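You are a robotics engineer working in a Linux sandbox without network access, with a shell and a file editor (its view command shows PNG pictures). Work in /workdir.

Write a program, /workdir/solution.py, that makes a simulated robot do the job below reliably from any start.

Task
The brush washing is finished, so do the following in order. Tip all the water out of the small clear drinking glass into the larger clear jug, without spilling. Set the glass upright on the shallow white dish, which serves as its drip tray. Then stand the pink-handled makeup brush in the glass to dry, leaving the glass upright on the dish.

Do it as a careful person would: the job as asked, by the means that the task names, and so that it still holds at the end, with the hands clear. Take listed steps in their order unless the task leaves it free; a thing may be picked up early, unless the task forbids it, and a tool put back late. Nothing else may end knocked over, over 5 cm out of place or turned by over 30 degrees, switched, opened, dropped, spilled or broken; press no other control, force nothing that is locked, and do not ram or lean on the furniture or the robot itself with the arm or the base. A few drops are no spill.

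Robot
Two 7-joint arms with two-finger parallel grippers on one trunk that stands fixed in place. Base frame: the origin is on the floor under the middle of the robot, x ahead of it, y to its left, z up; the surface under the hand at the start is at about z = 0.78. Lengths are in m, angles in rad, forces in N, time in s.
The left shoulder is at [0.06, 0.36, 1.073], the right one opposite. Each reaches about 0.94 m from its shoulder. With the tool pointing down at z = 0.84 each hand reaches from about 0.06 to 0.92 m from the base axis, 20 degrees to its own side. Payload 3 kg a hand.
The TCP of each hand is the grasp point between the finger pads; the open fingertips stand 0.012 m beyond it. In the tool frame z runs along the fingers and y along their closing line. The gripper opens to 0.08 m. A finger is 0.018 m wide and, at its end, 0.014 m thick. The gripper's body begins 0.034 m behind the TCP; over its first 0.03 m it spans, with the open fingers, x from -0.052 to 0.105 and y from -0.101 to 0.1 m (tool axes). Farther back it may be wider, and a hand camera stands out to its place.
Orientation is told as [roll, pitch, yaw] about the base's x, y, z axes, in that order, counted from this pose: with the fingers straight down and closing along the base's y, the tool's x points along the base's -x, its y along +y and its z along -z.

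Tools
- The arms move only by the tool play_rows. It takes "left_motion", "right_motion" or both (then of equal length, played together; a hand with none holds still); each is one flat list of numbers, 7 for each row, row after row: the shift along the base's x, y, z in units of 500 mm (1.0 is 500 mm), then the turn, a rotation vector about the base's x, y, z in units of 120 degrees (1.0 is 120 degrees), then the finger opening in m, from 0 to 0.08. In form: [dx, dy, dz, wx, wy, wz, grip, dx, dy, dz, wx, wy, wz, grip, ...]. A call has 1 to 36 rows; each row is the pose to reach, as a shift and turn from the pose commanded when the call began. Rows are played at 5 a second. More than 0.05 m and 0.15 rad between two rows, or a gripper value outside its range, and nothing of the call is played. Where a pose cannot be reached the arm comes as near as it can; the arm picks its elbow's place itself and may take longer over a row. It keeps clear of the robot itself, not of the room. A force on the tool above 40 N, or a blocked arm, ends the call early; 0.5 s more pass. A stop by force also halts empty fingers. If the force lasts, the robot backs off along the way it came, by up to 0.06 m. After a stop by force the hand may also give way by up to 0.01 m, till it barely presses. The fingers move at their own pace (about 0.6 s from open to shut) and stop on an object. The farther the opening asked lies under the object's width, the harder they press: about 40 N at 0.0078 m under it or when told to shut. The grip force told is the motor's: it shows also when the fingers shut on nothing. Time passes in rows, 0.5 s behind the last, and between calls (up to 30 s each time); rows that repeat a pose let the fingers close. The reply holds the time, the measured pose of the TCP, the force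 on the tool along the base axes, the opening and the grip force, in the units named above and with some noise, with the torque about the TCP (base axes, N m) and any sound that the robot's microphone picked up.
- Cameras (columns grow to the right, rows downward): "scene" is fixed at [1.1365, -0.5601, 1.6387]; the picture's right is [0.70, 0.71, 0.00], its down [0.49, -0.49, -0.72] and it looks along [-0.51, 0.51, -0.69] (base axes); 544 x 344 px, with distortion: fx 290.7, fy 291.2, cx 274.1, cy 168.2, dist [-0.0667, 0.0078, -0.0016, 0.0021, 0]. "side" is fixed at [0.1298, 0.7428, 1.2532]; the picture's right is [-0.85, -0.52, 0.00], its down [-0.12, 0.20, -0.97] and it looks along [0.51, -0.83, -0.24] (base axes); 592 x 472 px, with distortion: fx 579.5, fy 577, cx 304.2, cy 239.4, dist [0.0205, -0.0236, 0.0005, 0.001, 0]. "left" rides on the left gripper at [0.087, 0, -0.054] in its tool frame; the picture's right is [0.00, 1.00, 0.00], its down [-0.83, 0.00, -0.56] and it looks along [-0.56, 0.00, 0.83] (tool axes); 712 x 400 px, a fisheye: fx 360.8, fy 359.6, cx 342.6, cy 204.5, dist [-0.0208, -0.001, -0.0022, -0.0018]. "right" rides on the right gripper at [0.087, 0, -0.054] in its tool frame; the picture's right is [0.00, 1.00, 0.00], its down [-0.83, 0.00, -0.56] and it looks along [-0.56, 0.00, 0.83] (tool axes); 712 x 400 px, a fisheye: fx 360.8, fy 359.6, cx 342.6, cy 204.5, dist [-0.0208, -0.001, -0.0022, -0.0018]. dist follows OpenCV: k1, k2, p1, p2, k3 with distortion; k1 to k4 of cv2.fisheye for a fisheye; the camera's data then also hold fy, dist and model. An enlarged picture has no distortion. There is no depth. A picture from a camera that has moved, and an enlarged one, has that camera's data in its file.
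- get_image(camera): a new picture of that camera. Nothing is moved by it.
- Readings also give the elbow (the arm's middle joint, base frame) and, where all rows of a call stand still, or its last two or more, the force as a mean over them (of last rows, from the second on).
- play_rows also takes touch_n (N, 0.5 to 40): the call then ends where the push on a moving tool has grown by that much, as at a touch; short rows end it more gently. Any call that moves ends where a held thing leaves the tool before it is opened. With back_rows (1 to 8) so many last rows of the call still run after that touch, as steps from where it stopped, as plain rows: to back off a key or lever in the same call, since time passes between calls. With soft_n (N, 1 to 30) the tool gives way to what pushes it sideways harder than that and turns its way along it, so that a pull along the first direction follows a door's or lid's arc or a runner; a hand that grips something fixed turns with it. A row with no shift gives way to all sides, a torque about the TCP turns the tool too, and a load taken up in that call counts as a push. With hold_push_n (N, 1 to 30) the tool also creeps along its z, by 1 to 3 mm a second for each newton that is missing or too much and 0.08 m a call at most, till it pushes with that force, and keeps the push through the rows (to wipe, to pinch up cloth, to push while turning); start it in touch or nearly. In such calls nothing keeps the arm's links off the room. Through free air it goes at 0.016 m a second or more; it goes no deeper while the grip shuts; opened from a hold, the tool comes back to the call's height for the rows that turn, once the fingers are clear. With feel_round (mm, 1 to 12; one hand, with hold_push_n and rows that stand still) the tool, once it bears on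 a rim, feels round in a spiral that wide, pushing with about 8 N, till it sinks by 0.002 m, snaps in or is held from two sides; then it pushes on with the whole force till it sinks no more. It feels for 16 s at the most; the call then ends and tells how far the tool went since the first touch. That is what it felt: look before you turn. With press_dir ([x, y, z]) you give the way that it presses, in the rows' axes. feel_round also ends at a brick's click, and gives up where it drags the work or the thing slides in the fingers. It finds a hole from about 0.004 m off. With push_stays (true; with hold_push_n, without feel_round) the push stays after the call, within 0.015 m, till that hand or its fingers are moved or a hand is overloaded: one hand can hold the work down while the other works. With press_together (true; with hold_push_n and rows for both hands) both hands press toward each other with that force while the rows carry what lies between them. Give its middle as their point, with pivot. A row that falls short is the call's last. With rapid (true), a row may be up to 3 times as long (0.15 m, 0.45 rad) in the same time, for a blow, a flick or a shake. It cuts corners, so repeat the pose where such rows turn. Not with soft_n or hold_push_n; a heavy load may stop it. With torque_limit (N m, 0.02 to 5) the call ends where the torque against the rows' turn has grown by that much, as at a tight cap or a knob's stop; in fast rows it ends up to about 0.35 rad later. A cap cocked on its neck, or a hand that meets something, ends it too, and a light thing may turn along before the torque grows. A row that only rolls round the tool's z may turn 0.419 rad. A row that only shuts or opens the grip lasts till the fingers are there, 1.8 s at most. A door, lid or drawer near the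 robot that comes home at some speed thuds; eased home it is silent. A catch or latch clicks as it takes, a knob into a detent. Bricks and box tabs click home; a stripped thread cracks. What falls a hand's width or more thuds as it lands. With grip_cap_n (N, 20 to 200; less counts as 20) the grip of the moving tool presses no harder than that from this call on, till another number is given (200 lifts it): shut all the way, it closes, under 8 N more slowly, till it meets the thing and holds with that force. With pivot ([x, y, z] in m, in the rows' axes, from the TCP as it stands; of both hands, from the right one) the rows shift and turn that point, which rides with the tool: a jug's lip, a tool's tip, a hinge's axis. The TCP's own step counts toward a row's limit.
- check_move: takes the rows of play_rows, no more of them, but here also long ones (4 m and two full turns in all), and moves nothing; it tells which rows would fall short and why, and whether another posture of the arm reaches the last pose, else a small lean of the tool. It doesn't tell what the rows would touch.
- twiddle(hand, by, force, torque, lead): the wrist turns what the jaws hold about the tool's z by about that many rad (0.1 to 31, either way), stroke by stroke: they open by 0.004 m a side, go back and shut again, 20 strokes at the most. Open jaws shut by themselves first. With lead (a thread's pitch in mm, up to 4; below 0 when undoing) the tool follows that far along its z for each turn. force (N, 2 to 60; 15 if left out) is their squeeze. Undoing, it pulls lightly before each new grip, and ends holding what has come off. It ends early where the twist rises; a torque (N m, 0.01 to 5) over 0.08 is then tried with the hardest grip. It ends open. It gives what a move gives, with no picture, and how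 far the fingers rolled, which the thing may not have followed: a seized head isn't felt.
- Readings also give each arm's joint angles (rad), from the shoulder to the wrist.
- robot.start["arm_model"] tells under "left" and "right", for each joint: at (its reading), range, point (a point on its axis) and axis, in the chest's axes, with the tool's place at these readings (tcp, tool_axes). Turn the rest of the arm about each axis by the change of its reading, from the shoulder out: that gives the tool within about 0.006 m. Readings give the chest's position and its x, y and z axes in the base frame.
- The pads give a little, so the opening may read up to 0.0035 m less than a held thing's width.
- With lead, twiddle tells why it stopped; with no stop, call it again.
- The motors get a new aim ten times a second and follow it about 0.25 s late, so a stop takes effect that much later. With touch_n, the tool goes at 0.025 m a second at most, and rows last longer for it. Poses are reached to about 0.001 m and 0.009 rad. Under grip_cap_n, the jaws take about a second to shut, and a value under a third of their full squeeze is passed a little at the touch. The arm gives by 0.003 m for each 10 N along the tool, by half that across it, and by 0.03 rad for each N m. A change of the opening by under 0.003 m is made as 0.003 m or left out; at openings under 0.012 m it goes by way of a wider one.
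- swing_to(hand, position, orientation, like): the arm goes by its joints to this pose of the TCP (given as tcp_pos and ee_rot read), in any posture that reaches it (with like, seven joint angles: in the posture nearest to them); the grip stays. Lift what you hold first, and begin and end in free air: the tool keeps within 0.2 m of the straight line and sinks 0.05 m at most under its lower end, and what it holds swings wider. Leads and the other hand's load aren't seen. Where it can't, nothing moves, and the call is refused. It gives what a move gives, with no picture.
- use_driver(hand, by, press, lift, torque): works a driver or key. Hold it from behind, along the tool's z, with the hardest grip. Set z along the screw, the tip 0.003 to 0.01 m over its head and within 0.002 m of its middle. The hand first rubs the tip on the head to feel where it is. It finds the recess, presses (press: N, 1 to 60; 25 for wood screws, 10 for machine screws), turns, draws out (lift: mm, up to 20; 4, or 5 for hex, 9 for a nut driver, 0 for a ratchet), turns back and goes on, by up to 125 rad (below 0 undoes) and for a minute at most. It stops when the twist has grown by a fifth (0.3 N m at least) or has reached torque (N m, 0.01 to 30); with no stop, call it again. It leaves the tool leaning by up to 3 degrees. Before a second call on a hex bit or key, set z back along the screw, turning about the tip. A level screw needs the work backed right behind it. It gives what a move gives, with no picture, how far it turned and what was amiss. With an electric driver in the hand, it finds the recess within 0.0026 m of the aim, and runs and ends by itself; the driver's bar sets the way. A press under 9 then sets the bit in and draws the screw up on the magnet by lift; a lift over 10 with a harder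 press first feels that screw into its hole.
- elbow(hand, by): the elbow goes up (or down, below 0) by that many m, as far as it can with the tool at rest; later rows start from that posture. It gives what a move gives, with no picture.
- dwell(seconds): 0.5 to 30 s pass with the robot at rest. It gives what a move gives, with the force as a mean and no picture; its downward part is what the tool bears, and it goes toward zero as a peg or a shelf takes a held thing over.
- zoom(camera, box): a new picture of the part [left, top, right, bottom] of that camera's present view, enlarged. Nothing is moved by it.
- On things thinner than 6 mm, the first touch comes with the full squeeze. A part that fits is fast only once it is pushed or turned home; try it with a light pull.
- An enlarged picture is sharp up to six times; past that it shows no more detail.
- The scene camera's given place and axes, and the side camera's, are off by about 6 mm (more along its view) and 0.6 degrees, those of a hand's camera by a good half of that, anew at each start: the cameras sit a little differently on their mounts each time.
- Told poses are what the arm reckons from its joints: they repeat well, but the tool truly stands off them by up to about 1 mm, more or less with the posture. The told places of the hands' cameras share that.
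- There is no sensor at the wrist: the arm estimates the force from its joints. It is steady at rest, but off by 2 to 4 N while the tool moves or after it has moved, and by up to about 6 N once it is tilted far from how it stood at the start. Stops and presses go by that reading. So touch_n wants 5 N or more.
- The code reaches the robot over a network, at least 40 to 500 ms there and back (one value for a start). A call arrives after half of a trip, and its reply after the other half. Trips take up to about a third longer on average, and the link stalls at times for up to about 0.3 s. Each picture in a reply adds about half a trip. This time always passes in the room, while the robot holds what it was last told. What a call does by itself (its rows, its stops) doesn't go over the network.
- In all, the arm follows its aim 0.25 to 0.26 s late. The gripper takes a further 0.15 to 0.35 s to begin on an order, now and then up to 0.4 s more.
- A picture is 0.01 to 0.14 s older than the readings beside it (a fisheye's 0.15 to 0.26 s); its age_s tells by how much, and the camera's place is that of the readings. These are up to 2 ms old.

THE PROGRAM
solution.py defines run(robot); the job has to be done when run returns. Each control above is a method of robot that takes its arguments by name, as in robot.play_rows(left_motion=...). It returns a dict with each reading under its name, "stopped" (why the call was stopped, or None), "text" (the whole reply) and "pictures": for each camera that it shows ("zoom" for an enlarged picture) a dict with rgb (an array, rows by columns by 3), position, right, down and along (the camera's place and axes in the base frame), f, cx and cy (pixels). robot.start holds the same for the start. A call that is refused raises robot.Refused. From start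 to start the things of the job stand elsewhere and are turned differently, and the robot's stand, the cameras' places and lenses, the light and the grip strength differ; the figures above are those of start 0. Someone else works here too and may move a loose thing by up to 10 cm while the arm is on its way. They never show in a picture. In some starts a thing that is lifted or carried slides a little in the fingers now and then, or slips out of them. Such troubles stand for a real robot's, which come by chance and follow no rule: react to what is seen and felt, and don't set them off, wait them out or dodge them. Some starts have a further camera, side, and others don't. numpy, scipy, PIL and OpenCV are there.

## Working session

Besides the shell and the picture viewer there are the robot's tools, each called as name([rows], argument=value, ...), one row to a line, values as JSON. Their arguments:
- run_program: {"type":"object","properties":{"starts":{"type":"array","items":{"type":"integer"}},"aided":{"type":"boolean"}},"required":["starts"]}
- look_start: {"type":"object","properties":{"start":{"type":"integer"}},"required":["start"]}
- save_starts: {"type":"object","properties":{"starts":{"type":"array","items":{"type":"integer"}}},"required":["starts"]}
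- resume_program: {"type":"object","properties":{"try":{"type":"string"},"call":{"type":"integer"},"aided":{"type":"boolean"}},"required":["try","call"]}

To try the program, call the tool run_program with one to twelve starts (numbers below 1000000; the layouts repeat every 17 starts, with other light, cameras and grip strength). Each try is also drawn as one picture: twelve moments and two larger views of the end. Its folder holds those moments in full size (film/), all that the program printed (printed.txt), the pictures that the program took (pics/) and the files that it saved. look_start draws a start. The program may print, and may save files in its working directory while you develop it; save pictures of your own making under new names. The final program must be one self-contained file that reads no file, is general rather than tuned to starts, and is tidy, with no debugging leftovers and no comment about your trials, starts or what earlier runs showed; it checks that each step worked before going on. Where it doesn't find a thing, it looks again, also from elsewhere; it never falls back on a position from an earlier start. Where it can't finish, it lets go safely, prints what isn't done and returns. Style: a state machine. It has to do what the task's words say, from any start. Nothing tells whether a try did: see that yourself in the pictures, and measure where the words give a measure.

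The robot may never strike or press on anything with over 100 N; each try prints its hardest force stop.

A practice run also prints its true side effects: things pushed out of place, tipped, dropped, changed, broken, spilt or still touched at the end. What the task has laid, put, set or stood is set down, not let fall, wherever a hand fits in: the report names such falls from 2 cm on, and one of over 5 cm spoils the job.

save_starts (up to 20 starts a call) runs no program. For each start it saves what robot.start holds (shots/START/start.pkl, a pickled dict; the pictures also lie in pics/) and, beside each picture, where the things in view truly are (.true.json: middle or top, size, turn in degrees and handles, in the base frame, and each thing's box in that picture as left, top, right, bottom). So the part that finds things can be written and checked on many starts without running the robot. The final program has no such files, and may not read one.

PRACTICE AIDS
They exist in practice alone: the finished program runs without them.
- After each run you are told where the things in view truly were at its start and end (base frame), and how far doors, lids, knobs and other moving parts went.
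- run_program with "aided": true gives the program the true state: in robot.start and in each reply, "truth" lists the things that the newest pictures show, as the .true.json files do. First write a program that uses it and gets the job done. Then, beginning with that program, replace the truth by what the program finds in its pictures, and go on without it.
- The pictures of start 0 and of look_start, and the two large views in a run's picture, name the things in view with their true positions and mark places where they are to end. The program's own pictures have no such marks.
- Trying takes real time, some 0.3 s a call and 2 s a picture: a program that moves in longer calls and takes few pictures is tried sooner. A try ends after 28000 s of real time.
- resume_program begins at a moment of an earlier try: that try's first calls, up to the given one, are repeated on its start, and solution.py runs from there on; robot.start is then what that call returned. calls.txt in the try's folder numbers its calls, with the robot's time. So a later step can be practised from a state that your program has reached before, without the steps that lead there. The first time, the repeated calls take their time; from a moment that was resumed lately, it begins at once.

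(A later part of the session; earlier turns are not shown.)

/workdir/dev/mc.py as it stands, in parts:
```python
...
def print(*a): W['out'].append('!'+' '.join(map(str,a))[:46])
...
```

run_program(starts=[204,205,206,207,208,209,210,211,212])

```text
start 204: the program ran to its end; ended at 165 s after 70 calls; force stops 0; side effects: none; picture: runs/029_start204/film.png
truly, at the start (base frame, m): rinse glass middle [0.704, 0.265, 0.828], turned 93.0 degrees; water jug middle [0.696, 0.081, 0.852], turned 10.0 degrees; trinket dish middle [0.578, -0.171, 0.792], turned 33.0 degrees; makeup brush middle [0.692, -0.426, 0.796], turned -162.0 degrees
truly, at the end (base frame, m): rinse glass middle [0.58, -0.171, 0.836], turned 127.0 degrees; water jug middle [0.696, 0.081, 0.852], turned 10.0 degrees; trinket dish middle [0.579, -0.171, 0.792], turned 33.0 degrees; makeup brush middle [0.592, -0.172, 0.871], turned -1.0 degrees; polish cap middle [0.83, 0.12, 0.821], turned 90.0 degrees; nail polish middle [0.83, 0.12, 0.805], turned 90.0 degrees
truly, parts that move: middle table drawer slides from 0 (shut) to 330 (open) mm: 0 at the start, 0 to 0 on the way, 0 at the end; powder compact lid turns from 0 (shut) to 115 (open) degrees: -0 at the start, -0 to -0 on the way, -0 at the end; right table drawer slides from 0 (shut) to 330 (open) mm: 0 at the start, 0 to 0 on the way, 0 at the end; iron heat dial turns from 0 (shut) to 270 (open) degrees: 0 at the start, 0 to 0 on the way, 0 at the end
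Done: the water is in the jug, the glass on the dish and the brush in the glass.

start 205: the program ran to its end; ended at 142 s after 71 calls; force stops 0; side effects: none; picture: runs/029_start205/film.png
truly, at the start (base frame, m): rinse glass middle [0.732, 0.442, 0.828], turned -150.0 degrees; water jug middle [0.723, 0.052, 0.852], turned 18.0 degrees; trinket dish middle [0.629, -0.16, 0.792], turned -65.0 degrees; makeup brush middle [0.806, -0.235, 0.796], turned 63.0 degrees
truly, at the end (base frame, m): rinse glass middle [0.632, -0.158, 0.836], turned -119.0 degrees; water jug middle [0.723, 0.052, 0.852], turned 18.0 degrees; trinket dish middle [0.631, -0.158, 0.792], turned -66.0 degrees; makeup brush middle [0.637, -0.147, 0.87], turned 58.0 degrees; polish cap middle [0.88, 0.07, 0.821], turned 90.0 degrees; nail polish middle [0.88, 0.07, 0.805], turned 90.0 degrees
truly, parts that move: left table drawer slides from 0 (shut) to 330 (open) mm: 0 at the start, 0 to 0 on the way, 0 at the end; glass cleaner trigger turns from 0 (shut) to 20 (open) degrees: -0 at the start, -0 to -0 on the way, -0 at the end; powder compact lid turns from 0 (shut) to 115 (open) degrees: -0 at the start, -0 to -0 on the way, -0 at the end; middle table drawer slides from 0 (shut) to 330 (open) mm: 0 at the start, 0 to 0 on the way, 0 at the end; right table drawer slides from 0 (shut) to 330 (open) mm: 0 at the start, 0 to 0 on the way, 0 at the end; soap pump slides from 0 (shut) to 13 (open) mm: -0 at the start, -0 to -0 on the way, -0 at the end
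Done: the water is in the jug, the glass on the dish and the brush in the glass.

start 206: the program ran to its end; ended at 165 s after 77 calls; force stops 0; side effects: none; picture: runs/029_start206/film.png
truly, at the start (base frame, m): rinse glass middle [0.564, 0.358, 0.828], turned -140.0 degrees; water jug middle [0.667, 0.08, 0.852], turned -46.0 degrees; trinket dish middle [0.586, -0.179, 0.792], turned -53.0 degrees; makeup brush middle [0.755, -0.307, 0.796], turned 89.0 degrees
truly, at the end (base frame, m): rinse glass middle [0.589, -0.177, 0.836], turned -100.0 degrees; water jug middle [0.667, 0.08, 0.852], turned -46.0 degrees; trinket dish middle [0.588, -0.178, 0.792], turned -53.0 degrees; makeup brush middle [0.598, -0.169, 0.87], turned 45.0 degrees; polish cap middle [0.83, 0.07, 0.821], turned 90.0 degrees; nail polish middle [0.83, 0.07, 0.805], turned 90.0 degrees
truly, parts that move: right table drawer slides from 0 (shut) to 330 (open) mm: 0 at the start, 0 to 0 on the way, 0 at the end; left table drawer slides from 0 (shut) to 330 (open) mm: 0 at the start, 0 to 0 on the way, 0 at the end; middle table drawer slides from 0 (shut) to 330 (open) mm: 0 at the start, 0 to 0 on the way, 0 at the end; powder compact lid turns from 0 (shut) to 115 (open) degrees: -0 at the start, -0 to -0 on the way, -0 at the end; soap pump slides from 0 (shut) to 13 (open) mm: -0 at the start, -0 to -0 on the way, -0 at the end
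Done: the water is in the jug, the glass on the dish and the brush in the glass.

start 207: the program ran to its end; ended at 162 s after 92 calls; force stops 0; side effects: rinse glass tipped; spilled 59 ml or g; something was spilt; picture: runs/029_start207/film.png
truly, at the start (base frame, m): rinse glass middle [0.651, 0.284, 0.828], turned -88.0 degrees; water jug middle [0.631, 0.095, 0.852], turned 137.0 degrees; trinket dish middle [0.592, -0.11, 0.792], turned -153.0 degrees; makeup brush middle [0.62, -0.355, 0.796], turned 16.0 degrees
truly, at the end (base frame, m): rinse glass middle [0.664, 0.363, 0.816], turned -17.0 degrees; water jug middle [0.631, 0.095, 0.852], turned 137.0 degrees; trinket dish middle [0.592, -0.11, 0.792], turned -153.0 degrees; makeup brush middle [0.62, -0.355, 0.796], turned 16.0 degrees
truly, parts that move: middle table drawer slides from 0 (shut) to 330 (open) mm: 0 at the start, 0 to 0 on the way, 0 at the end; left table drawer slides from 0 (shut) to 330 (open) mm: 0 at the start, 0 to 0 on the way, 0 at the end
TAKE_GLASS: stopped in row 8 (left hand): the held thing left the tool; the commanded pose is now the measured one
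The left hand has lost its load.
SURVEY: not found: glass
SURVEY: not found: glass
SURVEY: not found: glass
SURVEY: not found: glass
SURVEY: not found: glass
Not done: emptying the glass into the jug; setting the glass on the dish; standing the brush in the glass

start 208: the program ran to its end; ended at 142 s after 69 calls; force stops 0; side effects: none; picture: runs/029_start208/film.png
truly, at the start (base frame, m): rinse glass middle [0.717, 0.464, 0.828], turned -1.0 degrees; water jug middle [0.594, 0.087, 0.852], turned -26.0 degrees; trinket dish middle [0.603, -0.199, 0.792], turned -62.0 degrees; makeup brush middle [0.594, -0.442, 0.796], turned -91.0 degrees
truly, at the end (base frame, m): rinse glass middle [0.604, -0.199, 0.836], turned 28.0 degrees; water jug middle [0.594, 0.087, 0.852], turned -26.0 degrees; trinket dish middle [0.603, -0.199, 0.792], turned -63.0 degrees; makeup brush middle [0.616, -0.204, 0.87], turned -3.0 degrees; polish cap middle [0.83, 0.12, 0.821], turned 90.0 degrees; nail polish middle [0.83, 0.12, 0.805], turned 90.0 degrees
truly, parts that move: left table drawer slides from 0 (shut) to 330 (open) mm: 0 at the start, 0 to 0 on the way, 0 at the end; glass cleaner trigger turns from 0 (shut) to 20 (open) degrees: -0 at the start, -0 to -0 on the way, -0 at the end; middle table drawer slides from 0 (shut) to 330 (open) mm: 0 at the start, 0 to 0 on the way, 0 at the end; powder compact lid turns from 0 (shut) to 115 (open) degrees: -0 at the start, -0 to -0 on the way, -0 at the end; right table drawer slides from 0 (shut) to 330 (open) mm: 0 at the start, 0 to 0 on the way, 0 at the end
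Done: the water is in the jug, the glass on the dish and the brush in the glass.

start 209: the program ran to its end; ended at 184 s after 87 calls; force stops 0; side effects: none; picture: runs/029_start209/film.png
truly, at the start (base frame, m): rinse glass middle [0.764, 0.375, 0.828], turned 66.0 degrees; water jug middle [0.635, 0.077, 0.852], turned -128.0 degrees; trinket dish middle [0.598, -0.138, 0.792], turned 88.0 degrees; makeup brush middle [0.653, -0.279, 0.796], turned 179.0 degrees
truly, at the end (base frame, m): rinse glass middle [0.599, -0.138, 0.836], turned 107.0 degrees; water jug middle [0.635, 0.077, 0.852], turned -128.0 degrees; trinket dish middle [0.598, -0.138, 0.792], turned 88.0 degrees; makeup brush middle [0.601, -0.125, 0.87], turned 67.0 degrees; polish cap middle [0.83, 0.12, 0.821], turned 90.0 degrees; nail polish middle [0.83, 0.12, 0.805], turned 90.0 degrees; right table drawer middle [0.719, -0.53, 0.671], slid to 0.0 (shut 0.0, open 0.33)
truly, parts that move: right table drawer slides from 0 (shut) to 330 (open) mm: 0 at the start, 0 to 0 on the way, 0 at the end; glass cleaner trigger turns from 0 (shut) to 20 (open) degrees: -0 at the start, -0 to -0 on the way, -0 at the end; middle table drawer slides from 0 (shut) to 330 (open) mm: 0 at the start, 0 to 0 on the way, 0 at the end; powder compact lid turns from 0 (shut) to 115 (open) degrees: -0 at the start, -0 to -0 on the way, -0 at the end
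POUR: the glass does not look empty
Done: the water is in the jug, the glass on the dish and the brush in the glass.

start 210: the program ran to its end; ended at 127 s after 70 calls; force stops 0; side effects: none; picture: runs/029_start210/film.png
truly, at the start (base frame, m): rinse glass middle [0.681, 0.251, 0.828], turned -141.0 degrees; water jug middle [0.699, 0.022, 0.852], turned 146.0 degrees; trinket dish middle [0.633, -0.175, 0.792], turned -31.0 degrees; makeup brush middle [0.632, -0.35, 0.796], turned -83.0 degrees
truly, at the end (base frame, m): rinse glass middle [0.635, -0.174, 0.836], turned -111.0 degrees; water jug middle [0.699, 0.022, 0.852], turned 146.0 degrees; trinket dish middle [0.635, -0.175, 0.792], turned -31.0 degrees; makeup brush middle [0.648, -0.176, 0.87], turned -5.0 degrees; polish cap middle [0.88, 0.07, 0.821], turned 90.0 degrees; nail polish middle [0.88, 0.07, 0.805], turned 90.0 degrees
truly, parts that move: middle table drawer slides from 0 (shut) to 330 (open) mm: 0 at the start, 0 to 0 on the way, 0 at the end; powder compact lid turns from 0 (shut) to 115 (open) degrees: -0 at the start, -0 to -0 on the way, -0 at the end; right table drawer slides from 0 (shut) to 330 (open) mm: 0 at the start, 0 to 0 on the way, 0 at the end
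Done: the water is in the jug, the glass on the dish and the brush in the glass.

start 211: the program ran to its end; ended at 164 s after 73 calls; force stops 0; side effects: none; picture: runs/029_start211/film.png
truly, at the start (base frame, m): rinse glass middle [0.564, 0.322, 0.828], turned 110.0 degrees; water jug middle [0.677, -0.006, 0.852], turned -26.0 degrees; trinket dish middle [0.665, -0.246, 0.792], turned -170.0 degrees; makeup brush middle [0.702, -0.561, 0.796], turned -25.0 degrees
truly, at the end (base frame, m): rinse glass middle [0.668, -0.246, 0.836], turned 152.0 degrees; water jug middle [0.677, -0.006, 0.852], turned -26.0 degrees; trinket dish middle [0.668, -0.246, 0.792], turned -170.0 degrees; makeup brush middle [0.679, -0.239, 0.87], turned 46.0 degrees; polish cap middle [0.83, 0.02, 0.821], turned 90.0 degrees; nail polish middle [0.83, 0.02, 0.805], turned 90.0 degrees; lipstick cap middle [0.89, 0.1, 0.83], turned 90.0 degrees; lipstick cap middle [0.84, 0.18, 0.83], turned 90.0 degrees; polish cap middle [0.92, 0.0, 0.821], turned 110.0 degrees; right table drawer middle [0.719, -0.63, 0.671], slid to 0.0 (shut 0.0, open 0.33); makeup brush middle [0.89, -0.13, 0.796], turned 176.0 degrees; lipstick middle [0.89, 0.1, 0.814], turned 90.0 degrees; lipstick middle [0.84, 0.18, 0.814], turned 90.0 degrees; nail polish middle [0.92, 0.0, 0.805], turned 110.0 degrees
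truly, parts that move: right table drawer slides from 0 (shut) to 330 (open) mm: 0 at the start, 0 to 0 on the way, 0 at the end; left table drawer slides from 0 (shut) to 330 (open) mm: 0 at the start, 0 to 0 on the way, 0 at the end; middle table drawer slides from 0 (shut) to 330 (open) mm: 0 at the start, 0 to 0 on the way, 0 at the end; powder compact lid turns from 0 (shut) to 115 (open) degrees: -0 at the start, -0 to -0 on the way, -0 at the end; iron heat dial turns from 0 (shut) to 270 (open) degrees: 0 at the start, 0 to 0 on the way, 0 at the end
Done: the water is in the jug, the glass on the dish and the brush in the glass.

start 212: the program ran to its end; ended at 157 s after 86 calls; force stops 0; side effects: none; picture: runs/029_start212/film.png
truly, at the start (base frame, m): rinse glass middle [0.647, 0.291, 0.828], turned 128.0 degrees; water jug middle [0.596, 0.015, 0.852], turned 91.0 degrees; trinket dish middle [0.721, -0.238, 0.792], turned 179.0 degrees; makeup brush middle [0.64, -0.407, 0.796], turned -59.0 degrees
truly, at the end (base frame, m): rinse glass middle [0.722, -0.238, 0.836], turned 166.0 degrees; water jug middle [0.596, 0.015, 0.852], turned 91.0 degrees; trinket dish middle [0.721, -0.238, 0.792], turned 179.0 degrees; makeup brush middle [0.734, -0.235, 0.87], turned 25.0 degrees; polish cap middle [0.83, 0.02, 0.821], turned 90.0 degrees; nail polish middle [0.83, 0.02, 0.805], turned 90.0 degrees; polish cap middle [0.92, 0.0, 0.821], turned 110.0 degrees; lipstick cap middle [0.89, 0.1, 0.83], turned 90.0 degrees; lipstick cap middle [0.84, 0.18, 0.83], turned 90.0 degrees; makeup brush middle [0.89, -0.13, 0.796], turned 176.0 degrees; lipstick middle [0.89, 0.1, 0.814], turned 90.0 degrees; nail polish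 middle [0.92, 0.0, 0.805], turned 110.0 degrees; lipstick middle [0.84, 0.18, 0.814], turned 90.0 degrees; cotton neckerchief middle [0.97, -0.59, 0.793], its own corners [[1.111, -0.726, 0.793], [1.107, -0.46, 0.793], [0.834, -0.463, 0.793], [0.841, -0.726, 0.793]], 98% lying open; wool pressing mat middle [0.97, -0.595, 0.786], turned 90.0 degrees
truly, parts that move: left table drawer slides from 0 (shut) to 330 (open) mm: 0 at the start, 0 to 0 on the way, 0 at the end; middle table drawer slides from 0 (shut) to 330 (open) mm: 0 at the start, 0 to 0 on the way, 0 at the end; soap pump slides from 0 (shut) to 13 (open) mm: -0 at the start, -0 to -0 on the way, -0 at the end
Done: the water is in the jug, the glass on the dish and the brush in the glass.
```

View /workdir/runs/029_start207/film.png

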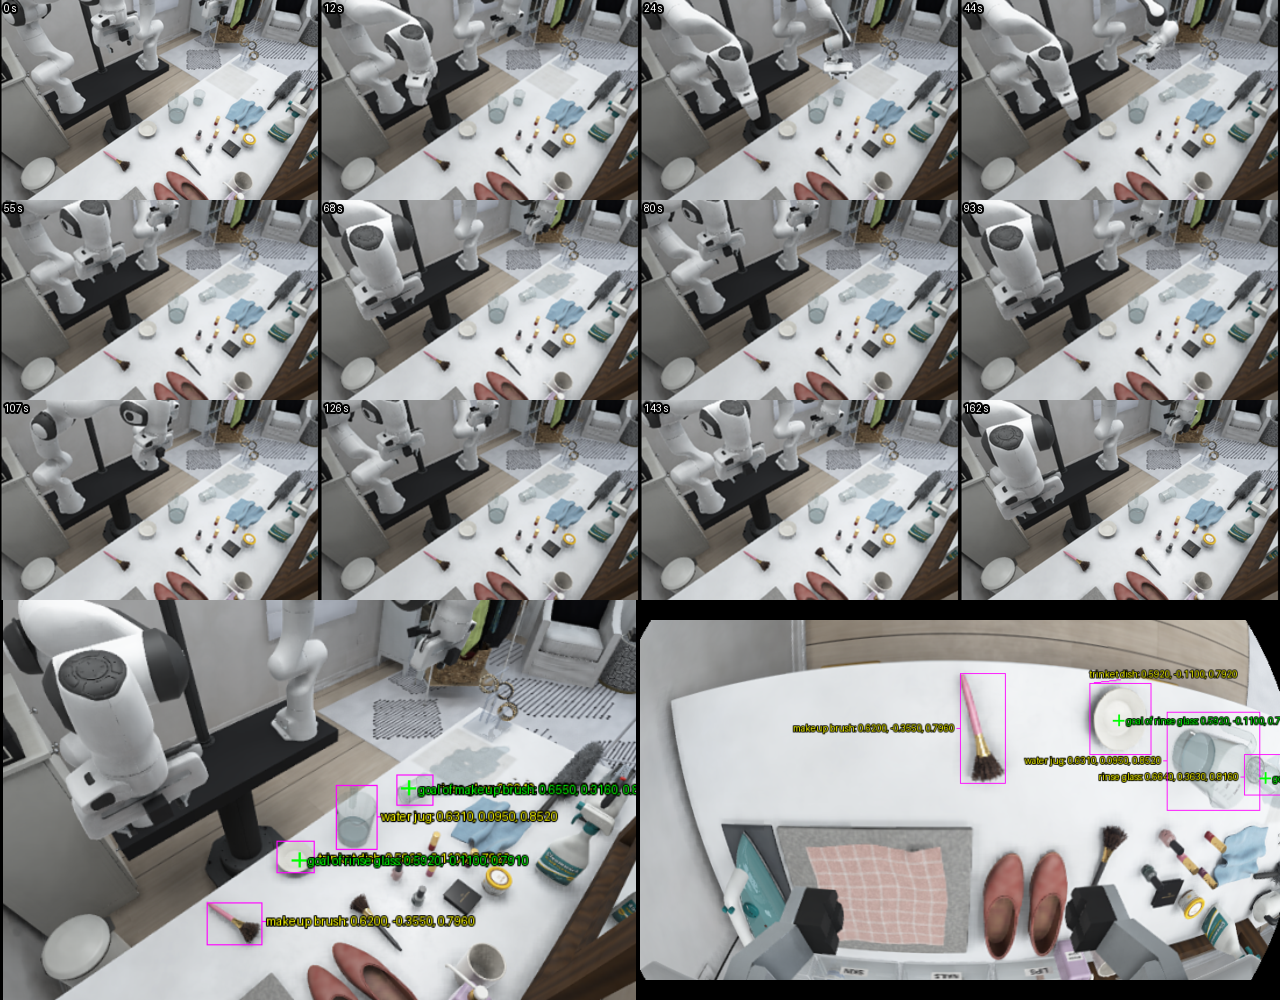

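```bash
cd /workdir; sed -n 1,34p runs/029_start207/calls.txt | cut -c1-200; ls runs/029_start207/pics | head -50; ls runs/029_start207/film; grep -l "held thing left" runs/*/printed.txt | while read f; do echo $f; grep "held thing left" $f | cut -c1-90; done; cat dev/t_slip.py | head -40
```

```text
1 1.8 s swing_to
2 2.1 s get_image
3 6.5 s swing_to
4 6.8 s get_image
5 11.8 s swing_to
6 13.8 s swing_to
7 19.4 s swing_to
8 21.4 s swing_to
9 21.7 s get_image
10 24.2 s play_rows
11 24.5 s get_image
12 27.1 s play_rows
13 27.4 s get_image
14 31.9 s play_rows
15 32.1 s get_image
16 34.8 s play_rows
17 37.1 s play_rows
18 38.3 s play_rows
19 39.7 s play_rows
20 41.7 s play_rows
21 44.5 s swing_to
22 46.9 s swing_to
23 47.2 s get_image
24 49.8 s swing_to
25 51.9 s swing_to
26 52.1 s get_image
27 54.6 s swing_to
28 54.9 s get_image
29 57.5 s swing_to
30 57.8 s get_image
31 61.1 s swing_to
32 61.4 s get_image
33 64.3 s swing_to
34 64.6 s get_image
000_left.json
000_left.png
000_right.json
000_right.png
000_scene.json
000_scene.png
000_side.json
000_side.png
002_left.json
002_left.png
005_right.json
005_right.png
012_left.json
012_left.png
014_left.json
014_left.png
017_left.json
017_left.png
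020_left.json
020_left.png
030_left.json
030_left.png
034_right.json
034_right.png
036_left.json
036_left.png
039_right.json
039_right.png
042_right.json
042_right.png
044_left.json
044_left.png
047_right.json
047_right.png
049_left.json
049_left.png
052_right.json
052_right.png
054_left.json
054_left.png
057_right.json
057_right.png
059_right.json
059_right.png
062_left.json
062_left.png
064_right.json
064_right.png
067_left.json
067_left.png
00_0s.png
01_12s.png
02_24s.png
03_44s.png
04_55s.png
05_68s.png
06_80s.png
07_93s.png
08_107s.png
09_126s.png
10_143s.png
11_162s.png
runs/007_start5/printed.txt
SETBACK the left hand was stopped: stopped in row 8 (left hand): the held thing left the t
runs/008_start5/printed.txt
the left hand was stopped: stopped in row 8 (left hand): the held thing left the tool; the
21.9 [0.7594 0.378  1.0194] 0.0073 0.1 ['time: 21.9', 'heard: thud', 'stopped in row 8 (le
runs/009_start5/printed.txt
the left hand was stopped: stopped in row 20 (left hand): the held thing left the tool; th
23.2 [0.7598 0.3777 0.9584] 0.0645 0.1 ['time: 23.2', 'stopped in row 20 (left hand): the 
runs/012_start20/printed.txt
SETBACK the left hand was stopped: stopped in row 6 (left hand): the held thing left the t
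runs/017_start6/printed.txt
TAKE_GLASS: stopped in row 8 (left hand): the held thing left the tool; the commanded pose
runs/021_start11/printed.txt
TAKE_BRUSH: the held thing left the tool
runs/021_start8/printed.txt
TAKE_BRUSH: the held thing left the tool
runs/028_start11/printed.txt
TAKE_BRUSH: the held thing left the tool
runs/028_start43/printed.txt
TAKE_BRUSH: the held thing left the tool
runs/029_start207/printed.txt
TAKE_GLASS: stopped in row 8 (left hand): the held thing left the tool; the commanded pose
class View:
    def __init__(s,p,shift): s.p=p
import pickle
def run(robot):
    if 'arm_model' not in robot.start: robot.start['arm_model']=MODEL
    rd=dict(robot.start); L,R=Hand(robot,'left',rd),Hand(robot,'right',rd); L.other,R.other=R,L
    L.fingers(.065); out=[f"{L.width} {L.read('grip_force')}"]
    try: L.glide(raised(L.pose,.19),step=.01)
    except Setback as e: out.append(str(e))
    t=[t for t in rd['truth'] if t['name']=='rinse glass'][0]; p,Q=L.pose
    out.append(f"{rd['time']} z {p[2]:.3f} w {L.width} f {L.read('grip_force')} F {L.read('ft_force')} in {np.round(Q.T@(np.array(t['centre'])-p),4)} tilt {t['tilt']} yaw {t['yaw']} {rd['stopped']}")
    L.look()
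    open('dbg.txt','w').write('\n'.join(out))
```

```bash
cd /workdir; for d in 008_start5 009_start5 010_start5 011_start5 015_start6 016_start6; do echo "== $d"; cut -c1-260 runs/$d/printed.txt | head -14; [ -f runs/$d/dbg.txt ] && cut -c1-260 runs/$d/dbg.txt | head -14; tail -25 runs/$d/solution.py | sed -n '/^def run/,$p' | cut -c1-200; done
```

```text
== 008_start5
before 0.0708 32.3
full 0.0708 32.1
the left hand was stopped: stopped in row 8 (left hand): the held thing left the tool; the commanded pose is now the measured one
21.9 [0.7594 0.378  1.0194] 0.0073 0.1 ['time: 21.9', 'heard: thud', 'stopped in row 8 (left hand): the held thing left the tool; the commanded pose is now the measured one']
def run(robot):
    if 'arm_model' not in robot.start: robot.start['arm_model']=MODEL
    rd=dict(robot.start); L,R=Hand(robot,'left',rd),Hand(robot,'right',rd); L.other,R.other=R,L
    L.opening=0; print('before',L.width,L.read('grip_force'))
    L.fingers(0,grip_cap_n=200); print('full',L.width,L.read('grip_force'))
    try: L.glide(raised(L.pose,.19))
    except Setback as e: print(e)
    print(rd['time'],L.pose[0],L.width,L.read('grip_force'),[l for l in rd['text'].split('\n') if not l.startswith(('left','right','chest'))])
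== 009_start5
the left hand was stopped: stopped in row 20 (left hand): the held thing left the tool; the commanded pose is now the measured one
23.2 [0.7598 0.3777 0.9584] 0.0645 0.1 ['time: 23.2', 'stopped in row 20 (left hand): the held thing left the tool; the commanded pose is now the measured one']
def run(robot):
    if 'arm_model' not in robot.start: robot.start['arm_model']=MODEL
    rd=dict(robot.start); L,R=Hand(robot,'left',rd),Hand(robot,'right',rd); L.other,R.other=R,L
    L.opening=0
    try: L.glide(raised(L.pose,.19),step=.006)
    except Setback as e: print(e)
    print(rd['time'],L.pose[0],L.width,L.read('grip_force'),[l for l in rd['text'].split('\n') if not l.startswith(('left','right','chest'))])
    L.look()
== 010_start5
19.9 z 0.845 w 0.0708 f 31.7 F [ 1.8  1.  -4. ] in [-0.0063 -0.0002  0.0051] tilt 0 yaw 67.0 None
20.9 z 0.854 w 0.0708 f 32.4 F [ 3.4  1.3 -3. ] in [-0.007   0.      0.0053] tilt 0 yaw 67.0 None
21.9 z 0.865 w 0.0708 f 31.8 F [ 1.2  2.2 -3. ] in [-0.0066  0.0002  0.0053] tilt 0 yaw 67.0 None
22.9 z 0.875 w 0.0708 f 32.1 F [ 1.1  1.7 -3.5] in [-0.0071  0.0005  0.0053] tilt 0 yaw 67.0 None
23.9 z 0.884 w 0.0708 f 31.7 F [ 1.1  2.  -4.6] in [-0.0061 -0.0001  0.0057] tilt 0 yaw 67.0 None
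24.9 z 0.894 w 0.0708 f 32.3 F [ 1.6  3.3 -4.6] in [-0.0071 -0.0006  0.0056] tilt 0 yaw 67.0 None
25.9 z 0.905 w 0.0708 f 32.3 F [ 2.7  3.8 -4. ] in [-0.0063 -0.0004  0.0053] tilt 0 yaw 67.0 None
26.9 z 0.914 w 0.0708 f 31.7 F [ 3.2  2.6 -4.3] in [-0.007  -0.0001  0.0052] tilt 0 yaw 67.0 None
27.9 z 0.924 w 0.0708 f 32.3 F [ 1.6  1.2 -3.8] in [-0.007  -0.0003  0.0051] tilt 0 yaw 67.0 None
29.3 z 0.934 w 0.0095 f 0.1 F [ 1.7  1.4 -0.7] in [-0.1031  0.0256  0.0316] tilt 3 yaw 13.0 stopped in row 2 (left hand): the held thing left the tool; the commanded pose is now the measured one
def run(robot):
    if 'arm_model' not in robot.start: robot.start['arm_model']=MODEL
    rd=dict(robot.start); L,R=Hand(robot,'left',rd),Hand(robot,'right',rd); L.other,R.other=R,L
    L.opening=0; out=[]
    for i in range(13):
        ok=L.play([raised(L.pose,.005),raised(L.pose,.01)])
        t=[t for t in rd['truth'] if t['name']=='rinse glass'][0]; p,Q=L.pose
        out.append(f"{rd['time']} z {p[2]:.3f} w {L.width} f {L.read('grip_force')} F {L.read('ft_force')} in {np.round(Q.T@(np.array(t['centre'])-p),4)} tilt {t['tilt']} yaw {t['yaw']} {rd['stopped']
        if not ok: break
    open('dbg.txt','w').write('\n'.join(out))
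== 011_start5
0.0711 19.4
the left hand was stopped: stopped in row 13 (left hand): the held thing left the tool; the commanded pose is now the measured one
21.9 z 0.979 w 0.0616 f 0.1 F [ 0.9  2.2 -1.1] in [-0.1647  0.0851 -0.0165] tilt 87 yaw -9.0 stopped in row 13 (left hand): the held thing left the tool; the commanded pose is now the measured one
def run(robot):
    if 'arm_model' not in robot.start: robot.start['arm_model']=MODEL
    rd=dict(robot.start); L,R=Hand(robot,'left',rd),Hand(robot,'right',rd); L.other,R.other=R,L
    L.fingers(.065); out=[f"{L.width} {L.read('grip_force')}"]
    try: L.glide(raised(L.pose,.19),step=.01)
    except Setback as e: out.append(str(e))
    t=[t for t in rd['truth'] if t['name']=='rinse glass'][0]; p,Q=L.pose
    out.append(f"{rd['time']} z {p[2]:.3f} w {L.width} f {L.read('grip_force')} F {L.read('ft_force')} in {np.round(Q.T@(np.array(t['centre'])-p),4)} tilt {t['tilt']} yaw {t['yaw']} {rd['stopped']}")
    L.look()
    open('dbg.txt','w').write('\n'.join(out))
== 015_start6
[0.157 0.674 0.073 1.161 0.747 1.475 1.295] [0.7348 0.0757 1.0873] [ 0.5884 -0.4116  1.0399]
mid 0 swing_to was refused: it found no way there; nothing moved
mid 0.02 swing_to was refused: it found no way there; nothing moved
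mid 0.04 swing_to was refused: it found no way there; nothing moved
mid 0.07 swing_to was refused: it found no way there; nothing moved
mid 0.1 swing_to was refused: it found no way there; nothing moved
share 0.25 ok 70.9 [0.707 0.063 1.027] [-0.    0.    0.01 -0.01 -0.01  0.01  0.  ]
back ok 72.6 [0.735 0.076 1.087] [-0.03  0.    0.05  0.   -0.03 -0.01  0.01]
share 0.75 swing_to was refused: it found no way there; nothing moved
share 1 swing_to was refused: it found no way there; nothing moved
def run(robot):
    if 'arm_model' not in robot.start: robot.start['arm_model']=MODEL
    rd=dict(robot.start); L,R=Hand(robot,'left',rd,None),Hand(robot,'right',rd,None)
    q0=L.read('joint angles'); goal=np.array([0.8057,0.3071,0.0782,1.9225,-1.4568,0.5799,-1.2733])
    print(q0,L.pose[0],R.pose[0])
    def swing(q,name):
        p,A=L.arm.pose(q)
        try:
            L.call("swing_to",hand='left',position=p.tolist(),orientation=Rotation.from_matrix(A@FINGERS_DOWN).as_euler('xyz').tolist(),like=q.tolist()); print(name,'ok',rd['time'],p.round(3),(L.read(
        except Setback as e: print(name,e); return False
    mid=(q0+goal)/2; p,A=L.arm.pose(mid)
    for lift in (0,.02,.04,.07,.1):
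        if swing(L.arm.solve(mid,p[None]+lift*UP,A[None],20)[0][0],f'mid {lift}'):
            swing(q0,'back'); break
    for sh in (.25,.75,1):
        if swing(q0+sh*(goal-q0),f'share {sh}') and sh<1: swing(q0,'back')

== 016_start6
[0.157 0.674 0.073 1.161 0.747 1.475 1.295] [0.7346 0.0756 1.0872] [ 0.5888 -0.4119  1.0401]
share 0.125 [0.24 0.63 0.07 1.26 0.47 1.36 0.97] up [ 0.46 -0.16 -0.87] ok 69.9 [0.719 0.069 1.049] [ 0.02 -0.   -0.03 -0.    0.01  0.   -0.01]
share 0.25 [0.32 0.58 0.07 1.35 0.2  1.25 0.65] up [ 0.17 -0.15 -0.97] ok 71.1 [0.707 0.063 1.027] [ 0.   -0.   -0.    0.   -0.   -0.01  0.  ]
share 0.375 [ 0.4   0.54  0.07  1.45 -0.08  1.14  0.33] up [-0.03  0.03 -1.  ] ok 72.3 [0.699 0.051 1.02 ] [ 0.    0.   -0.   -0.    0.    0.01  0.  ]
share 0.5 [ 0.48  0.49  0.08  1.54 -0.35  1.03  0.01] up [-0.06  0.28 -0.96] ok 73.5 [0.689 0.027 1.023] [-0.01 -0.    0.01 -0.   -0.01  0.    0.  ]
share 0.625 [ 0.56  0.44  0.08  1.64 -0.63  0.92 -0.31] up [ 0.1   0.48 -0.87] ok 74.7 [ 0.673 -0.009  1.032] [-0.02  0.    0.02 -0.   -0.01  0.01  0.01]
share 0.75 [ 0.64  0.4   0.08  1.73 -0.91  0.8  -0.63] up [ 0.38  0.52 -0.76] ok 76.0 [ 0.644 -0.056  1.041] [-0.04  0.    0.04 -0.   -0.03  0.01  0.02]
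share 0.875 [ 0.72  0.35  0.08  1.83 -1.18  0.69 -0.95] up [ 0.67  0.35 -0.65] ok 77.2 [ 0.599 -0.108  1.045] [-0.02  0.    0.02 -0.   -0.01  0.    0.  ]
share 1.0 [ 0.81  0.31  0.08  1.92 -1.46  0.58 -1.27] up [ 0.82  0.   -0.57] ok 78.4 [ 0.536 -0.155  1.04 ] [-0.04 -0.    0.05  0.   -0.02  0.01  0.01]
def run(robot):
    if 'arm_model' not in robot.start: robot.start['arm_model']=MODEL
    rd=dict(robot.start); L,R=Hand(robot,'left',rd,None),Hand(robot,'right',rd,None)
    q0=L.read('joint angles'); goal=np.array([0.8057,0.3071,0.0782,1.9225,-1.4568,0.5799,-1.2733])
    print(q0,L.pose[0],R.pose[0])
    def swing(q,name):
        p,A=L.arm.pose(q)
        try:
            L.call("swing_to",hand='left',position=p.tolist(),orientation=Rotation.from_matrix(A@FINGERS_DOWN).as_euler('xyz').tolist(),like=q.tolist()); print(name,'ok',rd['time'],p.round(3),(L.read(
        except Setback as e: print(name,e); return False
    last=q0
    for sh in np.arange(.125,1.01,.125):
        q=q0+sh*(goal-q0); p,A=L.arm.pose(q)
        if not swing(q,f'share {sh} {q.round(2)} up {A[2].round(2)}'):
            here,ax=L.pose
            print(L.call('check_move',left_motion=np.r_[(p-here)/.5,turn_between(ax,A)/rad(120),0].tolist())['text'][:400])
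```

```bash
cd /workdir; ls runs/029_start209/pics/*left.png | xargs -n1 basename | tr '\n' ' '; grep -n -B1 -A5 dwell runs/029_start209/calls.txt | tr '\n' ';'; python - <<'E'
import glob,cv2,numpy as np
f=sorted(glob.glob('/workdir/runs/029_start209/pics/*left.png'))
print([x[-12:] for x in f])
k=[i for i,x in enumerate(f)]
ims=[cv2.putText(cv2.imread(x),x[-12:-9],(10,30),0,1,(0,0,255),2)[:, 90:620] for x in f[-10:-4]]
cv2.imwrite('/tmp/a.png',np.vstack([np.hstack(ims[:3]),np.hstack(ims[3:])]))
E
```

```text
000_left.png 002_left.png 007_left.png 019_left.png 021_left.png 024_left.png 026_left.png 032_left.png 034_left.png 042_left.png 046_left.png 048_left.png 056_left.png 063_left.png 066_left.png 092_left.png 095_left.png 098_left.png 107_left.png 28-28 68.0 s play_rows;29:29 70.8 s dwell;30-30 75.1 s play_rows;31-31 76.3 s play_rows;32-32 76.7 s get_image;33-33 78.3 s play_rows;34-34 80.4 s play_rows;--;39-39 93.3 s play_rows;40:40 96.1 s dwell;41-41 100.6 s play_rows;42-42 101.6 s play_rows;43-43 101.9 s get_image;44-44 103.8 s play_rows;45-45 105.0 s play_rows;['000_left.png', '002_left.png', '007_left.png', '019_left.png', '021_left.png', '024_left.png', '026_left.png', '032_left.png', '034_left.png', '042_left.png', '046_left.png', '048_left.png', '056_left.png', '063_left.png', '066_left.png', '092_left.png', '095_left.png', '098_left.png', '107_left.png']
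```

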